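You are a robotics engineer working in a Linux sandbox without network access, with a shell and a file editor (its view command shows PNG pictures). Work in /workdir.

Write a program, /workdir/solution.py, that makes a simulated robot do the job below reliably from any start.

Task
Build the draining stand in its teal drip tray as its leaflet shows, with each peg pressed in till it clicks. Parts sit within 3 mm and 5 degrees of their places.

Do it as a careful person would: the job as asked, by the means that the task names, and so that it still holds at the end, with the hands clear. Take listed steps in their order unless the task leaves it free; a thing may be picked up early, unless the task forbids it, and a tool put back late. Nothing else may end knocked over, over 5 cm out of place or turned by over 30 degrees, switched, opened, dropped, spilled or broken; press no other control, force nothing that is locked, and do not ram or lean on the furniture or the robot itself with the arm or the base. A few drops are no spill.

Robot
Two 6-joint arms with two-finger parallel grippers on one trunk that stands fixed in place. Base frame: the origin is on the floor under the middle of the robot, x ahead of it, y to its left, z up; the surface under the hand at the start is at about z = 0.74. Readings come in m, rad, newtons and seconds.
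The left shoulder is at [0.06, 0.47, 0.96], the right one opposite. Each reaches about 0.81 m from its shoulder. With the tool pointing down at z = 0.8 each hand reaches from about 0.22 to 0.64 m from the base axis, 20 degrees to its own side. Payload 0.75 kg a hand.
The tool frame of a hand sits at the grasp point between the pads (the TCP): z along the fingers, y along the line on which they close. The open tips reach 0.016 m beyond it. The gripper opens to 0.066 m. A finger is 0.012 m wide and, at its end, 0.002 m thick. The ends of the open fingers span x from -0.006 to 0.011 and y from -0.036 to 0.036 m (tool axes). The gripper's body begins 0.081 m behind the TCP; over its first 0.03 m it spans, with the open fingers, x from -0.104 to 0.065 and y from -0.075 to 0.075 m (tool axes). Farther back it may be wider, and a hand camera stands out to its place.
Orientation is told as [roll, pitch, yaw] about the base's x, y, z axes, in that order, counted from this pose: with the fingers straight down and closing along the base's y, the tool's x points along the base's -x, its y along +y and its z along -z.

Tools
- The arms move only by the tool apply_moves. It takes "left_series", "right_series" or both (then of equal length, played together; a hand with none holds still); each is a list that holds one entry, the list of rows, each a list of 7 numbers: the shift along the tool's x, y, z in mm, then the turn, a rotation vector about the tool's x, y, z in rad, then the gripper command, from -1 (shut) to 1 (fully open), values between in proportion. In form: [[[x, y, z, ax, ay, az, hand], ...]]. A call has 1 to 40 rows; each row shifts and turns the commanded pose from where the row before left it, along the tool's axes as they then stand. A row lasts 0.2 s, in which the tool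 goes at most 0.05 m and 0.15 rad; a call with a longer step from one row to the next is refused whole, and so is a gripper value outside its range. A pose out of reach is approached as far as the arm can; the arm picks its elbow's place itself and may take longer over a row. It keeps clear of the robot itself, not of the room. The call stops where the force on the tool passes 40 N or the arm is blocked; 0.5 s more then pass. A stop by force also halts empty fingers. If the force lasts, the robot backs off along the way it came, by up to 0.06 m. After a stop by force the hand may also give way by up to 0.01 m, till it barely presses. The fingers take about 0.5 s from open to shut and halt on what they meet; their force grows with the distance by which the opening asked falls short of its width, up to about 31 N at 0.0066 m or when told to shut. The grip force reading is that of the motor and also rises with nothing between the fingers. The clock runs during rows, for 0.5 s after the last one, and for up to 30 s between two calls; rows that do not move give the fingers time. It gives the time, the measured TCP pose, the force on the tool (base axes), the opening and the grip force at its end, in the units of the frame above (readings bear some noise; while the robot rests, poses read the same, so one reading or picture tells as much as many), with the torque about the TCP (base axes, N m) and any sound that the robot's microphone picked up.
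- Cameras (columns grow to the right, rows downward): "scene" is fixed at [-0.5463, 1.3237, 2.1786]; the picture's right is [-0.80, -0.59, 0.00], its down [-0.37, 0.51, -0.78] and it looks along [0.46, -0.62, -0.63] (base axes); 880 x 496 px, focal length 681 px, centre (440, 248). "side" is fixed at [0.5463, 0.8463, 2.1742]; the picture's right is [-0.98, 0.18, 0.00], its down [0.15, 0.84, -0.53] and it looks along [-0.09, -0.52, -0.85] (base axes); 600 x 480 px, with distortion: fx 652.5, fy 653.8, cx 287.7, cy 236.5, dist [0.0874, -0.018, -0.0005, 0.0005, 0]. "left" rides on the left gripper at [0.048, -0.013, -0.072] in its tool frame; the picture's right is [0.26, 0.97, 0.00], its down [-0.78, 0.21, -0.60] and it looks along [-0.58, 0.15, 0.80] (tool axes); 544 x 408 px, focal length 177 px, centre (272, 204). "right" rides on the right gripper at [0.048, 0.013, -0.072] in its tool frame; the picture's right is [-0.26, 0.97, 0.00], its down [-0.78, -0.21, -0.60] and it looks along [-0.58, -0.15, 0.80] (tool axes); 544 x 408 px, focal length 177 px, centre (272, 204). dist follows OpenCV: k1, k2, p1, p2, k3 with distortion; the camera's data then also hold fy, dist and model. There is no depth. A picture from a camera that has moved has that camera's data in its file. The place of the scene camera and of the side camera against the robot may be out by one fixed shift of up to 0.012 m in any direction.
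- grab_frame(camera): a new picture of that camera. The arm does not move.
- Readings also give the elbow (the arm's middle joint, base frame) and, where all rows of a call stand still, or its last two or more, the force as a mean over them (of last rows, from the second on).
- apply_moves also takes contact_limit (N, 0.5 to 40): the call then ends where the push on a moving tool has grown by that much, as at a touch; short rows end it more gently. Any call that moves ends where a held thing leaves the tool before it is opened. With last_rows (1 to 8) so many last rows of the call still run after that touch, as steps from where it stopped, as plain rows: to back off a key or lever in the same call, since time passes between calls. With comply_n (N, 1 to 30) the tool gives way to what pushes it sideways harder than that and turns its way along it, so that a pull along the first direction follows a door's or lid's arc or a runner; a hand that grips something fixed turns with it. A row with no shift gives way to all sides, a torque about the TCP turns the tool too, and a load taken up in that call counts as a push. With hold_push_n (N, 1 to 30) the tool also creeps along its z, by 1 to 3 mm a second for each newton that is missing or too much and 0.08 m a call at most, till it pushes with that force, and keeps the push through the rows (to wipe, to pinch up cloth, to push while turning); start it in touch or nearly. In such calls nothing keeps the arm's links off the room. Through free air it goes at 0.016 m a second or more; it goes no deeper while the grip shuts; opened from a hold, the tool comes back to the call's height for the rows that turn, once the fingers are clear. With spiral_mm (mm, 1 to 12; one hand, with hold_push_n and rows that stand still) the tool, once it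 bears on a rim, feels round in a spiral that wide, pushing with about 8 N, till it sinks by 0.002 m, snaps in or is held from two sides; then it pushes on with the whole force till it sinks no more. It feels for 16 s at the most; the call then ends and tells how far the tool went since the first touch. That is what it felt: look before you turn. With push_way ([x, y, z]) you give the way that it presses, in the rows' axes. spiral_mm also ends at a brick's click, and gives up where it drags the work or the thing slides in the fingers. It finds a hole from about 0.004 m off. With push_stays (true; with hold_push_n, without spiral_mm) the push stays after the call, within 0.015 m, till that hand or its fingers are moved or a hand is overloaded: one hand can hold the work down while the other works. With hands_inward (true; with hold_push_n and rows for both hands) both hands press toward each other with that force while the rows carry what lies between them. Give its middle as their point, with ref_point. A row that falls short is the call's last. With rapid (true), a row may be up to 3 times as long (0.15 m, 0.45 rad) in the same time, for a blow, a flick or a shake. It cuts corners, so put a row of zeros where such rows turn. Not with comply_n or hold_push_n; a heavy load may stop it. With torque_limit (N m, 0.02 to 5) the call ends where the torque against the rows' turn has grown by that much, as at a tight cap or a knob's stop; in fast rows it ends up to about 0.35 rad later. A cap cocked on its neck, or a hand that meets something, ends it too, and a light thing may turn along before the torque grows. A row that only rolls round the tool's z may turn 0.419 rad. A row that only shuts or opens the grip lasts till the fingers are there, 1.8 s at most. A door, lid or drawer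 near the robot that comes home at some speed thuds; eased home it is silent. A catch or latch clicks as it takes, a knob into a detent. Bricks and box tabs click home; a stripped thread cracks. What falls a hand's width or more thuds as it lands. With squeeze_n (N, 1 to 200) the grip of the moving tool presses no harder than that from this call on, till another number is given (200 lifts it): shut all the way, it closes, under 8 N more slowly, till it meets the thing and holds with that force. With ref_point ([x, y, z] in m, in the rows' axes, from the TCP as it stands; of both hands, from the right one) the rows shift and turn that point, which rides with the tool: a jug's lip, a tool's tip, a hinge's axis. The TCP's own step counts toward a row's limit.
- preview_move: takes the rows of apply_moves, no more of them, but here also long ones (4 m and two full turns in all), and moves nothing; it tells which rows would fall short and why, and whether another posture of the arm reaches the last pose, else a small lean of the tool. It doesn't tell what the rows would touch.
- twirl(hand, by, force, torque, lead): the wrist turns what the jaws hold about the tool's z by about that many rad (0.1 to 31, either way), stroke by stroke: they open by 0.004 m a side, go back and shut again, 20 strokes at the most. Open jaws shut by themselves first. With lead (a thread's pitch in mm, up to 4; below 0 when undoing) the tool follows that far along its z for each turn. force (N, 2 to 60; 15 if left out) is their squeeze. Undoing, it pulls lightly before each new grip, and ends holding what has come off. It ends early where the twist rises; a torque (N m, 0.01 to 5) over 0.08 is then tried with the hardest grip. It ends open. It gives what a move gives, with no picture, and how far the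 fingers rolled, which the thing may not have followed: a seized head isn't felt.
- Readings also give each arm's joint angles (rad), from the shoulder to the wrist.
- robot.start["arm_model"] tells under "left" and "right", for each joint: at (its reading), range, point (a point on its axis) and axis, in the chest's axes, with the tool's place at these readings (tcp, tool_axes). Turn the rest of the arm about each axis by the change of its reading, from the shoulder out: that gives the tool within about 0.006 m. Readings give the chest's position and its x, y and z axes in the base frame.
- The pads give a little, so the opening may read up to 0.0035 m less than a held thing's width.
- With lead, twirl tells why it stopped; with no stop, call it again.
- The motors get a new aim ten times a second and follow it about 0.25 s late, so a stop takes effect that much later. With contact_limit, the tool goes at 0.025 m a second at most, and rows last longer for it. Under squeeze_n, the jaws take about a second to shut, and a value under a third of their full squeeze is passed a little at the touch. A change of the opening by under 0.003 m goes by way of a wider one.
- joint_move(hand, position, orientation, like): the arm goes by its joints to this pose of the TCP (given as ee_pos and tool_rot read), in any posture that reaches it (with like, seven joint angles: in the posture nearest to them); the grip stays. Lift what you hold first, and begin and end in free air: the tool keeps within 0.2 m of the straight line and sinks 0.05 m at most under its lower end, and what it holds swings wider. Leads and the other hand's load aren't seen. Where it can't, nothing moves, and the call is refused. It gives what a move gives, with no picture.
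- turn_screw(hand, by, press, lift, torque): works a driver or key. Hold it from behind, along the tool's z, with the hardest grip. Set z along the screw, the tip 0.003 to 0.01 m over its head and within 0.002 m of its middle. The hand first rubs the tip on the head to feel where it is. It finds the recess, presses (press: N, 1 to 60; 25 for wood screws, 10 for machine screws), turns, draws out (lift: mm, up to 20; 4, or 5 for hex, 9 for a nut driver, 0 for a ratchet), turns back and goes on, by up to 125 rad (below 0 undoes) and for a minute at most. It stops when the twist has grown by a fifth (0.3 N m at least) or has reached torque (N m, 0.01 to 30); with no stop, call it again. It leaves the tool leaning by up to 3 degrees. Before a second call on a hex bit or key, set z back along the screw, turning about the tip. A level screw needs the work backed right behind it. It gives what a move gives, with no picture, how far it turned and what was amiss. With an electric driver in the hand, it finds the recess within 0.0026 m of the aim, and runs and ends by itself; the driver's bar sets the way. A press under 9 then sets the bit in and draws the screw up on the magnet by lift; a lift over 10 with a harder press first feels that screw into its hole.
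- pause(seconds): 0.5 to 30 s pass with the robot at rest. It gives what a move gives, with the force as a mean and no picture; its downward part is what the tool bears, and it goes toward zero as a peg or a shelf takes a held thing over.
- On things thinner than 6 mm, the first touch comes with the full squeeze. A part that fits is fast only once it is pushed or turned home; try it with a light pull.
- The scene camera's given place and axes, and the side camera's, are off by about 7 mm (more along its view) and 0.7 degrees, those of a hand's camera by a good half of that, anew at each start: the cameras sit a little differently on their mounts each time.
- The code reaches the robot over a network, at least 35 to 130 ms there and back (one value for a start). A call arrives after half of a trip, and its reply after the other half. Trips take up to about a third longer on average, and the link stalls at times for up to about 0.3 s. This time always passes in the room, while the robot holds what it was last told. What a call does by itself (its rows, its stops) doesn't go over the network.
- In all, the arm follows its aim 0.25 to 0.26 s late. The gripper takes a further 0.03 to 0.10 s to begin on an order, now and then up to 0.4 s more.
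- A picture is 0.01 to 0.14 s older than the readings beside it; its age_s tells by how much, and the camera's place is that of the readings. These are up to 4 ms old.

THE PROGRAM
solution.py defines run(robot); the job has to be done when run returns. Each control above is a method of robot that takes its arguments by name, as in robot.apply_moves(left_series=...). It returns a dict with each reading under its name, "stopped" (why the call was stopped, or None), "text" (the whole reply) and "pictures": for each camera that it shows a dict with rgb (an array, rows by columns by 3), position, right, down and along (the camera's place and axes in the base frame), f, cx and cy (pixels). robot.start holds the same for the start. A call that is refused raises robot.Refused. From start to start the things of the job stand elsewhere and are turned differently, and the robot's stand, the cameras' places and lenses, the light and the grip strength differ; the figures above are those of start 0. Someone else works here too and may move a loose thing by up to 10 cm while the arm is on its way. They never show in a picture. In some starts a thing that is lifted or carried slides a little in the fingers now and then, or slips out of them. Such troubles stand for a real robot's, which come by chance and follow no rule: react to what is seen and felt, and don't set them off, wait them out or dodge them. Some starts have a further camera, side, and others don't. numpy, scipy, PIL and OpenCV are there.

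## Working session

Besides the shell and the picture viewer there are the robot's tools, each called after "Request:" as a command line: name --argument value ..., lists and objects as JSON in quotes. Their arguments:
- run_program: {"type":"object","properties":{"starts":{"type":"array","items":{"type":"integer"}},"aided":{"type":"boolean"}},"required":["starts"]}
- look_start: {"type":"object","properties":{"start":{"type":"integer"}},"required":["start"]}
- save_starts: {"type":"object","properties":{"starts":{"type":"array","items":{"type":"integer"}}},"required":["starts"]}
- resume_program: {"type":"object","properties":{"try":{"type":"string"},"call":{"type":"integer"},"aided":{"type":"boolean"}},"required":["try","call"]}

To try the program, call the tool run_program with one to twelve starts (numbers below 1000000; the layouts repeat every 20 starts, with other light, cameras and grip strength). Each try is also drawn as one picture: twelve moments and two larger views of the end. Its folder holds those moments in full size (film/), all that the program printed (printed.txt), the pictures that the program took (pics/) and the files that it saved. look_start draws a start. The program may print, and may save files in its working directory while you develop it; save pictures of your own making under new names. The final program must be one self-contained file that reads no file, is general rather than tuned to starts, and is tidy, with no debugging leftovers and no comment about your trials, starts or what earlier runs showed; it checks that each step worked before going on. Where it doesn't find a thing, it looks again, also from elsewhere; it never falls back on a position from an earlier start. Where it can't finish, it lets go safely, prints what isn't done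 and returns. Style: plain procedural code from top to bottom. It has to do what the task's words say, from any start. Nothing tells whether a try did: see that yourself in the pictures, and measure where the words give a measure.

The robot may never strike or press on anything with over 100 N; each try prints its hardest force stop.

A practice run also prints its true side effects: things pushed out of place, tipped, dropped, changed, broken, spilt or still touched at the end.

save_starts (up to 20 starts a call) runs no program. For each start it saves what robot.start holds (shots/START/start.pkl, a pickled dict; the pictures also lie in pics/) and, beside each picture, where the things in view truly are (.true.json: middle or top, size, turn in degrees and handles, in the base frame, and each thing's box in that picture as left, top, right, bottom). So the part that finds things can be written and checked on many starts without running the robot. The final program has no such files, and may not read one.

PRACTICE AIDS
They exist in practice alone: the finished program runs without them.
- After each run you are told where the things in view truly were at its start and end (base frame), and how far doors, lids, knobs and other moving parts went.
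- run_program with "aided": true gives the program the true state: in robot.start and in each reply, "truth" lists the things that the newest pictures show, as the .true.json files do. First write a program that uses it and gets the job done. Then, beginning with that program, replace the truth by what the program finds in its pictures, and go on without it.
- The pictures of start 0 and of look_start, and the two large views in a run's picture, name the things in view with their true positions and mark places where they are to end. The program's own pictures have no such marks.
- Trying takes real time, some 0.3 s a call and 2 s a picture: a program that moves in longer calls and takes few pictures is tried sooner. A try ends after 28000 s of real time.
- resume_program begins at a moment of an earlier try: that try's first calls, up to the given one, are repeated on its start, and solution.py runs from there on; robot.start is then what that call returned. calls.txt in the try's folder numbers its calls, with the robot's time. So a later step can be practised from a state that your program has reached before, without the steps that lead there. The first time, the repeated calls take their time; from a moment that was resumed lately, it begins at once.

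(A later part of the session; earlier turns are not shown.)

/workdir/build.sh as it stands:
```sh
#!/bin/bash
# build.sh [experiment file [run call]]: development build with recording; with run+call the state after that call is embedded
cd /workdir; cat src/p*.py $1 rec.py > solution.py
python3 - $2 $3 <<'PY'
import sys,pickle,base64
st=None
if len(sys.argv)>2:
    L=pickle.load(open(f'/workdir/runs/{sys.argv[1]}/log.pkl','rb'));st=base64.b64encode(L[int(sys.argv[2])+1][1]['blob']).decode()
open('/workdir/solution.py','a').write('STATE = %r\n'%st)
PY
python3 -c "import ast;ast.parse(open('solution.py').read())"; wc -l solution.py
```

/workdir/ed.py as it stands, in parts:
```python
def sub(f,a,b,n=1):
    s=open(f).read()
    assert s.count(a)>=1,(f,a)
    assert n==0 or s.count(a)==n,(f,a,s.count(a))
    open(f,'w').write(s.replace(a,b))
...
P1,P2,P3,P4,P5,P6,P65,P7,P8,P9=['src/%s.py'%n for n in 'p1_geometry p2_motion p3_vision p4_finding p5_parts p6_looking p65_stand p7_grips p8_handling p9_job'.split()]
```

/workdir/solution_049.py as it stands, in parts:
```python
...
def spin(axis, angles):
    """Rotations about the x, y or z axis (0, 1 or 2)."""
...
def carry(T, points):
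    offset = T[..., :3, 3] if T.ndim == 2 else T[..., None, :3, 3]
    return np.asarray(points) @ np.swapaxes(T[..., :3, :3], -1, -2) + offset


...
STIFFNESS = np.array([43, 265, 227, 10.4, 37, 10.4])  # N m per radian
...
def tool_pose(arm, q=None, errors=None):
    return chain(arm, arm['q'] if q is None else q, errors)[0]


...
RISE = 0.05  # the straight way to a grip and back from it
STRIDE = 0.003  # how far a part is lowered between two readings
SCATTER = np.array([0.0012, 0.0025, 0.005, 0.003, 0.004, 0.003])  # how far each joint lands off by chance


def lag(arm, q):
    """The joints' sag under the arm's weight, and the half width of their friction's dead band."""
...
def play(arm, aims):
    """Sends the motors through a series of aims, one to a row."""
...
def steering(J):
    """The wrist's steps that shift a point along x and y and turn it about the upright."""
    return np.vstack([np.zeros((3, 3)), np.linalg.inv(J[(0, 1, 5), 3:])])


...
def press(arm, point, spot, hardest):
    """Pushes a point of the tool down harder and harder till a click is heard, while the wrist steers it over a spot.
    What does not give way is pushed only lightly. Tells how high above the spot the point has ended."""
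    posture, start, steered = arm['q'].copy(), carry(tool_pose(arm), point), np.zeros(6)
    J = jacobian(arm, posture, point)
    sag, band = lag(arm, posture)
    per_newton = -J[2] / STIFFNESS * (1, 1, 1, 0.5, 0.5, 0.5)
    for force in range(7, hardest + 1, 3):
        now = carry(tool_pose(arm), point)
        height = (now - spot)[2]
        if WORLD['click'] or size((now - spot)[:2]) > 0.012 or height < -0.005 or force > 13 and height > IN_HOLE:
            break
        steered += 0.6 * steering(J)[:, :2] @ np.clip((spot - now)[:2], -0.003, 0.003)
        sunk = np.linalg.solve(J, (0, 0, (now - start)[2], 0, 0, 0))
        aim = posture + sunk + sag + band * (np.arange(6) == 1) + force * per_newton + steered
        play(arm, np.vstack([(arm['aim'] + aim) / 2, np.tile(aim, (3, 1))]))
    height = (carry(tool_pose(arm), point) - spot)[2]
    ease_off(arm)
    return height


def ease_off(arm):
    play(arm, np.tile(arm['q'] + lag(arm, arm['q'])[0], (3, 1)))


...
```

```bash
cd /workdir; cat ed.py; python3 - <<'EOF'
from ed import *
sub(P2,'''STRIDE = 0.003  # how far a part is lowered between two readings
''','''STRIDE = 0.003  # how far a part is lowered between two readings
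DRAW_IN = 0.001  # how far the hand is drawn toward its shoulder as it presses
''')
sub(P2,'''    per_newton = -J[2] / STIFFNESS * (1, 1, 1, 0.5, 0.5, 0.5)
''','''    per_newton = -J[2] / STIFFNESS * (1, 1, 1, 0.5, 0.5, 0.5)
    wrist, beyond = steering(J)[:, :2], spot + DRAW_IN * spin(2, posture[0])[:, 0]
''')
sub(P2,'''steered += 0.6 * steering(J)[:, :2] @ np.clip((spot - now)[:2], -0.003, 0.003)''','''steered += 0.6 * wrist @ np.clip((beyond - now)[:2], -0.003, 0.003)''')
sub(P2,'''    height = (carry(tool_pose(arm), point) - spot)[2]
    ease_off(arm)
    return height


def ease_off(arm):
    play(arm, np.tile(arm['q'] + lag(arm, arm['q'])[0], (3, 1)))
''','''    now = carry(tool_pose(arm), point)
    ease_off(arm, wrist @ np.clip((beyond - now)[:2], -0.003, 0.003))
    return (now - spot)[2]


def ease_off(arm, step=0.0):
    """Takes the push off the motors, with a small step of the joints if one is given."""
    play(arm, np.tile(arm['q'] + step + lag(arm, arm['q'])[0], (3, 1)))
''')
EOF
diff -r src_049 src; ./build.sh
```

```text
def sub(f,a,b,n=1):
    s=open(f).read()
    assert s.count(a)>=1,(f,a)
    assert n==0 or s.count(a)==n,(f,a,s.count(a))
    open(f,'w').write(s.replace(a,b))
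def between(f,a,b,new):
    s=open(f).read();i=s.index(a);j=s.index(b,i) if b else len(s)
    open(f,'w').write(s[:i]+new+s[j:])
P1,P2,P3,P4,P5,P6,P65,P7,P8,P9=['src/%s.py'%n for n in 'p1_geometry p2_motion p3_vision p4_finding p5_parts p6_looking p65_stand p7_grips p8_handling p9_job'.split()]
diff -r src_049/p2_motion.py src/p2_motion.py
137a138
> DRAW_IN = 0.001  # how far the hand is drawn toward its shoulder as it presses
303a305
>     wrist, beyond = steering(J)[:, :2], spot + DRAW_IN * spin(2, posture[0])[:, 0]
310c312
<         steered += 0.6 * steering(J)[:, :2] @ np.clip((spot - now)[:2], -0.003, 0.003)
---
>         steered += 0.6 * wrist @ np.clip((beyond - now)[:2], -0.003, 0.003)
314,316c316,318
<     height = (carry(tool_pose(arm), point) - spot)[2]
<     ease_off(arm)
<     return height
---
>     now = carry(tool_pose(arm), point)
>     ease_off(arm, wrist @ np.clip((beyond - now)[:2], -0.003, 0.003))
>     return (now - spot)[2]
319,320c321,323
< def ease_off(arm):
<     play(arm, np.tile(arm['q'] + lag(arm, arm['q'])[0], (3, 1)))
---
> def ease_off(arm, step=0.0):
>     """Takes the push off the motors, with a small step of the joints if one is given."""
>     play(arm, np.tile(arm['q'] + step + lag(arm, arm['q'])[0], (3, 1)))
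2335 solution.py
```

Request:
run_program --starts '[44,50,185,188,190,194]' --aided true

```text
start 44: the program ran to its end; ended at 1523 s after 683 calls; force stops 0; side effects: none; picture: runs/050_start44/film.png
truly, at the start (base frame, m): drip tray middle [0.499, -0.094, 0.747], turned -86.0 degrees; cross bearer middle [0.46, 0.155, 0.762], turned 0.0 degrees; cross bearer middle [0.308, -0.07, 0.754], turned -76.0 degrees; plate rail middle [0.439, 0.4, 0.757], turned 46.0 degrees; plate rail middle [0.46, 0.205, 0.761], turned 0.0 degrees; cup rail middle [0.46, 0.255, 0.761], turned 0.0 degrees; short peg middle [0.358, -0.329, 0.793], turned -98.0 degrees; short peg middle [0.352, -0.375, 0.793], turned -98.0 degrees; short peg middle [0.406, -0.335, 0.793], turned -98.0 degrees; short peg middle [0.399, -0.381, 0.793], turned -98.0 degrees; short peg middle [0.453, -0.342, 0.793], turned -98.0 degrees; short peg middle [0.447, -0.387, 0.793], turned -98.0 degrees; short peg middle [0.501, -0.348, 0.793], turned -98.0 degrees; short peg middle [0.495, -0.394, 0.793], turned -98.0 degrees; long peg middle [0.548, -0.355, 0.818], turned -98.0 degrees; long peg middle [0.542, -0.4, 0.818], turned -98.0 degrees
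truly, at the end (base frame, m): drip tray middle [0.499, -0.092, 0.747], turned -86.0 degrees; cross bearer middle [0.492, 0.013, 0.759], turned 4.0 degrees; cross bearer middle [0.506, -0.197, 0.759], turned -176.0 degrees; plate rail middle [0.437, -0.096, 0.77], turned 94.0 degrees; plate rail middle [0.499, -0.092, 0.77], turned -86.0 degrees; cup rail middle [0.561, -0.087, 0.77], turned 94.0 degrees; short peg middle [0.495, -0.026, 0.815], turned 11.0 degrees; short peg middle [0.498, -0.07, 0.814], turned 11.0 degrees; short peg middle [0.501, -0.114, 0.815], turned 14.0 degrees; short peg middle [0.504, -0.158, 0.815], turned 15.0 degrees; short peg middle [0.442, -0.162, 0.816], turned -31.0 degrees; short peg middle [0.439, -0.118, 0.815], turned -62.0 degrees; short peg middle [0.436, -0.074, 0.814], turned -48.0 degrees; short peg middle [0.433, -0.031, 0.815], turned -34.0 degrees; long peg middle [0.565, -0.137, 0.839], turned -20.0 degrees; long peg middle [0.558, -0.037, 0.839], turned -21.0 degrees
[273] REPLY ['stopped in row 13 (left hand): the held thing left the tool; the commanded pose is now the measured one']
[273] Setback: the left arm was stopped: stopped in row 13 (left hand): the held thing left the tool; the commanded pose is now the measured one
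[273] Setback: the cup rail has slipped out of the fingers
[682] The stand is built, and every peg has clicked.
[684] sim 1523 cpu 73 wall 3085 calls 685 pictures 208

start 50: the program ran to its end; ended at 1498 s after 675 calls; force stops 0; side effects: none; picture: runs/050_start50/film.png
truly, at the start (base frame, m): drip tray middle [0.465, -0.086, 0.747], turned -87.0 degrees; cross bearer middle [0.483, 0.186, 0.762], turned 7.0 degrees; cross bearer middle [0.449, 0.102, 0.75], turned 175.0 degrees; plate rail middle [0.522, 0.451, 0.753], turned 176.0 degrees; plate rail middle [0.452, 0.241, 0.761], turned -2.0 degrees; cup rail middle [0.453, 0.291, 0.761], turned -2.0 degrees; short peg middle [0.356, -0.34, 0.793], turned -85.0 degrees; short peg middle [0.36, -0.386, 0.793], turned -85.0 degrees; short peg middle [0.404, -0.335, 0.793], turned -85.0 degrees; short peg middle [0.408, -0.381, 0.793], turned -85.0 degrees; short peg middle [0.452, -0.331, 0.793], turned -85.0 degrees; short peg middle [0.456, -0.377, 0.793], turned -85.0 degrees; short peg middle [0.499, -0.326, 0.793], turned -85.0 degrees; short peg middle [0.504, -0.372, 0.793], turned -85.0 degrees; long peg middle [0.547, -0.322, 0.818], turned -85.0 degrees; long peg middle [0.552, -0.367, 0.818], turned -85.0 degrees
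truly, at the end (base frame, m): drip tray middle [0.464, -0.085, 0.747], turned -88.0 degrees; cross bearer middle [0.46, 0.021, 0.759], turned 2.0 degrees; cross bearer middle [0.468, -0.189, 0.759], turned 2.0 degrees; plate rail middle [0.464, -0.084, 0.77], turned -88.0 degrees; plate rail middle [0.402, -0.086, 0.77], turned 92.0 degrees; cup rail middle [0.526, -0.082, 0.77], turned 92.0 degrees; short peg middle [0.462, -0.018, 0.815], turned 16.0 degrees; short peg middle [0.463, -0.063, 0.815], turned 36.0 degrees; short peg middle [0.465, -0.106, 0.815], turned 10.0 degrees; short peg middle [0.467, -0.15, 0.814], turned 11.0 degrees; short peg middle [0.404, -0.152, 0.814], turned -33.0 degrees; short peg middle [0.402, -0.108, 0.814], turned -50.0 degrees; short peg middle [0.4, -0.064, 0.815], turned -48.0 degrees; short peg middle [0.398, -0.019, 0.815], turned -171.0 degrees; long peg middle [0.528, -0.131, 0.84], turned -23.0 degrees; long peg middle [0.524, -0.032, 0.84], turned -98.0 degrees
[674] The stand is built, and every peg has clicked.
[676] sim 1498 cpu 65 wall 2907 calls 677 pictures 203

start 185: the program ran to its end; ended at 1446 s after 645 calls; force stops 0; side effects: none; picture: runs/050_start185/film.png
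truly, at the start (base frame, m): drip tray middle [0.437, -0.074, 0.747], turned -70.0 degrees; cross bearer middle [0.46, 0.205, 0.762], turned 0.0 degrees; cross bearer middle [0.46, 0.155, 0.762], turned 0.0 degrees; plate rail middle [0.429, 0.442, 0.753], turned 7.0 degrees; plate rail middle [0.46, 0.255, 0.761], turned 0.0 degrees; cup rail middle [0.561, 0.317, 0.761], turned -176.0 degrees; short peg middle [0.362, -0.336, 0.793], turned -93.0 degrees; short peg middle [0.36, -0.382, 0.793], turned -93.0 degrees; short peg middle [0.41, -0.338, 0.793], turned -93.0 degrees; short peg middle [0.408, -0.384, 0.793], turned -93.0 degrees; short peg middle [0.458, -0.34, 0.793], turned -93.0 degrees; short peg middle [0.456, -0.386, 0.793], turned -93.0 degrees; short peg middle [0.506, -0.342, 0.793], turned -93.0 degrees; short peg middle [0.504, -0.388, 0.793], turned -93.0 degrees; long peg middle [0.554, -0.345, 0.818], turned -93.0 degrees; long peg middle [0.552, -0.39, 0.818], turned -93.0 degrees
truly, at the end (base frame, m): drip tray middle [0.437, -0.074, 0.747], turned -71.0 degrees; cross bearer middle [0.403, 0.025, 0.759], turned 20.0 degrees; cross bearer middle [0.473, -0.173, 0.759], turned -160.0 degrees; plate rail middle [0.438, -0.074, 0.77], turned 109.0 degrees; plate rail middle [0.379, -0.095, 0.77], turned 110.0 degrees; cup rail middle [0.496, -0.053, 0.77], turned 109.0 degrees; short peg middle [0.46, -0.136, 0.814], turned -14.0 degrees; short peg middle [0.445, -0.094, 0.815], turned -28.0 degrees; short peg middle [0.431, -0.053, 0.814], turned -29.0 degrees; short peg middle [0.416, -0.011, 0.815], turned -11.0 degrees; short peg middle [0.401, -0.157, 0.815], turned -72.0 degrees; short peg middle [0.386, -0.116, 0.815],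 turned -65.0 degrees; short peg middle [0.371, -0.075, 0.815], turned -29.0 degrees; short peg middle [0.356, -0.033, 0.815], turned -28.0 degrees; long peg middle [0.513, -0.1, 0.84], turned -35.0 degrees; long peg middle [0.48, -0.006, 0.84], turned -3.0 degrees
[644] The stand is built, and every peg has clicked.
[646] sim 1446 cpu 65 wall 2989 calls 647 pictures 189

start 188: the program ran to its end; ended at 1710 s after 723 calls; force stops 0; side effects: none; picture: runs/050_start188/film.png
truly, at the start (base frame, m): drip tray middle [0.438, -0.063, 0.747], turned -174.0 degrees; cross bearer middle [0.533, 0.196, 0.762], turned -175.0 degrees; cross bearer middle [0.481, 0.126, 0.762], turned -1.0 degrees; plate rail middle [0.486, 0.326, 0.761], turned -1.0 degrees; plate rail middle [0.471, 0.469, 0.753], turned -151.0 degrees; cup rail middle [0.493, 0.266, 0.761], turned -176.0 degrees; short peg middle [0.358, -0.353, 0.793], turned -83.0 degrees; short peg middle [0.364, -0.399, 0.793], turned -83.0 degrees; short peg middle [0.406, -0.347, 0.793], turned -83.0 degrees; short peg middle [0.412, -0.393, 0.793], turned -83.0 degrees; short peg middle [0.454, -0.341, 0.793], turned -83.0 degrees; short peg middle [0.459, -0.387, 0.793], turned -83.0 degrees; short peg middle [0.501, -0.335, 0.793], turned -83.0 degrees; short peg middle [0.507, -0.381, 0.793], turned -83.0 degrees; long peg middle [0.549, -0.329, 0.818], turned -83.0 degrees; long peg middle [0.555, -0.375, 0.818], turned -83.0 degrees
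truly, at the end (base frame, m): drip tray middle [0.439, -0.063, 0.747], turned -174.0 degrees; cross bearer middle [0.543, -0.052, 0.759], turned 96.0 degrees; cross bearer middle [0.334, -0.075, 0.759], turned -84.0 degrees; plate rail middle [0.438, -0.064, 0.77], turned -174.0 degrees; plate rail middle [0.445, -0.125, 0.77], turned -174.0 degrees; cup rail middle [0.431, -0.002, 0.77], turned -174.0 degrees; short peg middle [0.504, -0.056, 0.814], turned 58.0 degrees; short peg middle [0.46, -0.061, 0.815], turned 56.0 degrees; short peg middle [0.416, -0.066, 0.815], turned 33.0 degrees; short peg middle [0.372, -0.071, 0.815], turned 31.0 degrees; short peg middle [0.511, -0.118, 0.814], turned 31.0 degrees; short peg middle [0.467, -0.123, 0.815], turned 31.0 degrees; short peg middle [0.423, -0.128, 0.815], turned 33.0 degrees; short peg middle [0.378, -0.131, 0.815], turned 164.0 degrees; long peg middle [0.481, 0.003, 0.84], turned -4.0 degrees; long peg middle [0.382, -0.007, 0.839], turned -33.0 degrees
[722] The stand is built, and every peg has clicked.
[724] sim 1710 cpu 65 wall 3493 calls 725 pictures 213

start 190: the program ran to its end; ended at 1508 s after 701 calls; force stops 0; side effects: none; picture: runs/050_start190/film.png
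truly, at the start (base frame, m): drip tray middle [0.465, -0.086, 0.747], turned -87.0 degrees; cross bearer middle [0.483, 0.186, 0.762], turned 7.0 degrees; cross bearer middle [0.449, 0.102, 0.75], turned 175.0 degrees; plate rail middle [0.522, 0.451, 0.753], turned 176.0 degrees; plate rail middle [0.452, 0.241, 0.761], turned -2.0 degrees; cup rail middle [0.453, 0.291, 0.761], turned -2.0 degrees; short peg middle [0.356, -0.34, 0.793], turned -85.0 degrees; short peg middle [0.36, -0.386, 0.793], turned -85.0 degrees; short peg middle [0.404, -0.335, 0.793], turned -85.0 degrees; short peg middle [0.408, -0.381, 0.793], turned -85.0 degrees; short peg middle [0.452, -0.331, 0.793], turned -85.0 degrees; short peg middle [0.456, -0.377, 0.793], turned -85.0 degrees; short peg middle [0.499, -0.326, 0.793], turned -85.0 degrees; short peg middle [0.504, -0.372, 0.793], turned -85.0 degrees; long peg middle [0.547, -0.322, 0.818], turned -85.0 degrees; long peg middle [0.552, -0.367, 0.818], turned -85.0 degrees
truly, at the end (base frame, m): drip tray middle [0.467, -0.086, 0.747], turned -87.0 degrees; cross bearer middle [0.462, 0.019, 0.759], turned 3.0 degrees; cross bearer middle [0.471, -0.191, 0.759], turned 3.0 degrees; plate rail middle [0.466, -0.087, 0.77], turned -87.0 degrees; plate rail middle [0.404, -0.089, 0.77], turned 93.0 degrees; cup rail middle [0.529, -0.084, 0.77], turned 93.0 degrees; short peg middle [0.463, -0.021, 0.814], turned 2.0 degrees; short peg middle [0.465, -0.065, 0.814], turned 37.0 degrees; short peg middle [0.467, -0.109, 0.815], turned 12.0 degrees; short peg middle [0.469, -0.153, 0.816], turned 12.0 degrees; short peg middle [0.407, -0.155, 0.815], turned -33.0 degrees; short peg middle [0.405, -0.111, 0.815], turned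 -47.0 degrees; short peg middle [0.403, -0.067, 0.814], turned -50.0 degrees; short peg middle [0.402, -0.024, 0.815], turned -170.0 degrees; long peg middle [0.531, -0.134, 0.839], turned -23.0 degrees; long peg middle [0.527, -0.034, 0.84], turned -100.0 degrees
[700] The stand is built, and every peg has clicked.
[702] sim 1508 cpu 63 wall 3073 calls 703 pictures 208

start 194: the program ran to its end; ended at 1694 s after 722 calls; force stops 0; side effects: none; picture: runs/050_start194/film.png
truly, at the start (base frame, m): drip tray middle [0.445, -0.094, 0.747], turned 6.0 degrees; cross bearer middle [0.462, 0.199, 0.762], turned 4.0 degrees; cross bearer middle [0.383, 0.1, 0.759], turned 21.0 degrees; plate rail middle [0.461, 0.426, 0.758], turned -40.0 degrees; plate rail middle [0.458, 0.249, 0.761], turned 4.0 degrees; cup rail middle [0.455, 0.299, 0.761], turned 4.0 degrees; short peg middle [0.358, -0.315, 0.793], turned -91.0 degrees; short peg middle [0.358, -0.361, 0.793], turned -91.0 degrees; short peg middle [0.406, -0.316, 0.793], turned -91.0 degrees; short peg middle [0.406, -0.362, 0.793], turned -91.0 degrees; short peg middle [0.454, -0.317, 0.793], turned -91.0 degrees; short peg middle [0.454, -0.363, 0.793], turned -91.0 degrees; short peg middle [0.502, -0.317, 0.793], turned -91.0 degrees; short peg middle [0.502, -0.363, 0.793], turned -91.0 degrees; long peg middle [0.55, -0.318, 0.818], turned -91.0 degrees; long peg middle [0.55, -0.364, 0.818], turned -91.0 degrees
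truly, at the end (base frame, m): drip tray middle [0.446, -0.093, 0.747], turned 6.0 degrees; cross bearer middle [0.551, -0.082, 0.759], turned -84.0 degrees; cross bearer middle [0.342, -0.103, 0.759], turned -84.0 degrees; plate rail middle [0.447, -0.093, 0.77], turned 6.0 degrees; plate rail middle [0.452, -0.155, 0.77], turned -174.0 degrees; cup rail middle [0.44, -0.03, 0.77], turned -174.0 degrees; short peg middle [0.381, -0.099, 0.815], turned 65.0 degrees; short peg middle [0.425, -0.095, 0.815], turned 97.0 degrees; short peg middle [0.468, -0.09, 0.815], turned 81.0 degrees; short peg middle [0.512, -0.086, 0.815], turned 68.0 degrees; short peg middle [0.517, -0.148, 0.815], turned 20.0 degrees; short peg middle [0.474, -0.152, 0.814], turned 5.0 degrees; short peg middle [0.43, -0.157, 0.814], turned -87.0 degrees; short peg middle [0.385, -0.16, 0.815], turned 154.0 degrees; long peg middle [0.49, -0.026, 0.84], turned 8.0 degrees; long peg middle [0.391, -0.035, 0.839], turned -37.0 degrees
[705] Setback: a short peg is not seen in its place
[721] Setback: a short peg is not seen in its place
[721] Every part is set in and every peg has clicked, but not all are seen in their places.
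[723] sim 1694 cpu 72 wall 3237 calls 724 pictures 214
```

```bash
cd /workdir; python3 t77.py 050; python3 t78.py 050; grep -E "FINAL|stand " runs/050_start194/notes.txt | tail -30
```

```text
48 columns: read rad, tan, true rad, tan (middle), tilt; rows: before press, click, before opening, released
[[ 0.36  0.02  0.25  0.12  1.19]
 [-0.69  0.41 -0.4   0.31  1.46]
 [-0.34  0.43 -0.24  0.37  1.44]
 [-0.34  0.43 -0.14  0.23  1.19]]
[[0.64 0.93 0.77 0.78 0.78]
 [0.59 1.12 0.65 1.12 1.  ]
 [0.73 1.19 0.67 1.18 1.08]
 [0.73 1.19 0.52 0.82 0.81]]
[0.46, 0.61] [[0.56, 0.05], [0.51, 0.1]] 0.46 [ 9 23 14  2]
[0.45, 0.67] [[0.49, -0.05], [0.67, 0.03]] 0.54 [ 4 27 12  2  2  1]
[0.42, 0.72] [[0.38, -0.11], [0.71, 0.06]] 0.7 [ 6 23 16  0  2  0  1]
[0.49, 0.54] [[0.35, -0.02], [0.37, 0.07]] 0.61 [ 8 27  9  4]
0 0 const, read, lean/20 [-0.04  0.56  0.13] rest 0.68
0 1 const, read, lean/20 [0.18 0.42 0.29] rest 0.6
2 0 const, read, lean/20 [-0.22  0.37  0.14] rest 0.61
2 1 const, read, lean/20 [0.1  0.7  0.14] rest 0.82
050_start188 702 7 [ 0.3  0.9  0.5  0.8  2.  -0.8  3.  -1.2  3.3  4.  -0.6  2.8 -0.6  2.5  4.  -0.6  2.8 -0.   1.6  3. ] [ -2. -21.]
050_start194 512 2 [-0.4  2.2  0.8  2.7  3.  -1.4  3.5 -0.   3.3  5.  -1.2  4.1  0.5  4.1  6.  -1.2  4.1 -0.3  1.1  3. ] [ 6. 24.]
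050_start194 685 7 [ 0.6 -0.9  0.5  0.8  2.  -0.5  1.1  0.   3.   4.  -0.3  1.1  0.   3.   4.  -0.3  1.1  0.6  2.2  3. ] [ -1. -20.]
long [array([3, 8, 1]), array([2, 7, 3]), array([3, 7, 2]), array([4, 8])] [ 0.29  0.3  -0.7   0.35  0.92]
050_start185 rails before [ 0.7 -1.7] end [ 0.5 -0.5] bearers(tray axes) [0.3 0.1 0.3 1.8] worst bar 1.8 peg 1.6 tilts [0, 0, 0, 0, 1, 1, 1, 2, 0, 0]
050_start188 rails before [0.5 0.5] end [-1.2  0.3] bearers(tray axes) [-0.4  0.1 -0.7 -1. ] worst bar 1.7 peg 1.9 tilts [0, 0, 0, 0, 0, 0, 1, 3, 0, 0]
050_start190 rails before [ 0.5 -0.5] end [-0.9 -0. ] bearers(tray axes) [-0.1  0.5  0.1 -1.5] worst bar 1.5 peg 1.8 tilts [0, 0, 0, 1, 0, 1, 0, 1, 0, 0]
050_start194 rails before [-0.   0.5] end [0.5 0. ] bearers(tray axes) [ 0.6 -0.   0.5  0.9] worst bar 1.4 peg 2.4 tilts [0, 0, 1, 1, 0, 0, 0, 3, 0, 0]
050_start44 rails before [1.6 0.4] end [0.2 0.3] bearers(tray axes) [-0.2  0.3  0.2 -0.3] worst bar 0.7 peg 1.0 tilts [0, 0, 0, 0, 0, 0, 0, 2, 0, 0]
050_start50 rails before [ 1.2 -0.2] end [0.5 0.5] bearers(tray axes) [-1.1 -0.3 -0.9  0.4] worst bar 1.2 peg 2.8 tilts [0, 0, 0, 0, 0, 0, 1, 3, 0, 0]
bearers rad tan, rails rad tan, by click
[[ 0.5  0.4  0.4  0.7  0.9  0.6  0.6  0.4  0.1 -0.1  0.2]
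 [-0.1 -0.  -0.2 -0.1 -0.3 -0.4 -0.3 -0.3 -0.3 -0.1  0.1]
 [ 0.7  0.6  0.5  0.8  1.   0.8  0.6  0.3  0.2 -0.  -0.1]
 [-0.2 -0.4 -0.4 -0.3 -0.3 -0.3 -0.5 -0.5 -0.4  0.   0.1]]
[[0.6 0.6 0.6 0.7 0.6 0.7 0.7 0.6 0.7 0.5 0.6]
 [0.7 0.8 0.8 0.4 0.4 0.5 0.3 0.4 0.5 0.7 0.4]
 [0.5 0.6 0.7 0.6 0.6 0.7 0.6 0.8 0.8 0.7 0.7]
 [0.8 0.7 0.8 0.4 0.5 0.6 0.4 0.4 0.5 0.6 0.3]]
worst peg [1.  1.6 1.8 1.9 2.4 2.8]
[590] stand 0.82 243 [ 0.2 -0.3  0.   0.5 -0.3 -2.8]
[610] stand 0.82 272 [ 0.5 -0.2  0.1  1.   0.6 -0.3]
[612] stand 0.81 255 [ 0.   0.5  0.   0.8 -0.4 -1.1]
[619] stand 0.83 240 [-0.3  0.1 -0.5  0.7  0.3  2. ]
[640] stand 0.9 307 [-0.1 -0.5 -0.1  3.6 -3.1  0.1]
[642] stand 0.86 295 [-0.1  0.4 -0.1  4.3 -3.6  0.4]
[650] stand 0.79 218 [-0.5 -0.3  0.1  1.  -0.7 -1.2]
[671] stand 0.85 335 [ 0.2  0.7 -0.2  1.4  0.3 -1.6]
[673] stand 0.82 255 [-0.  -0.1 -0.3  1.3  0.6 -0.2]
[682] stand 0.9 233 [-0.2 -0.1  0.2  2.6 -0.5  0.5]
[705] stand 0.89 3128 [ 0.3  0.4  0.2  1.1  1.3 -0.3]
[705] FINAL 5 0.88
[705] FINAL 6 0.76
[705] FINAL 7 0.8
[705] FINAL 9 1.42
[705] FINAL 10 1.38
[705] FINAL 12 1.45
[705] FINAL 13 1.78
[705] FINAL 8 1.51
[705] FINAL 11 5.2
[721] stand 0.9 3460 [-0.1 -0.   0.3  0.4  0.1 -0.8]
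[721] FINAL 5 1.24
[721] FINAL 6 0.89
[721] FINAL 7 1.77
[721] FINAL 9 1.27
[721] FINAL 10 1.03
[721] FINAL 12 0.65
[721] FINAL 13 0.59
[721] FINAL 8 0.71
[721] FINAL 11 5.03
```

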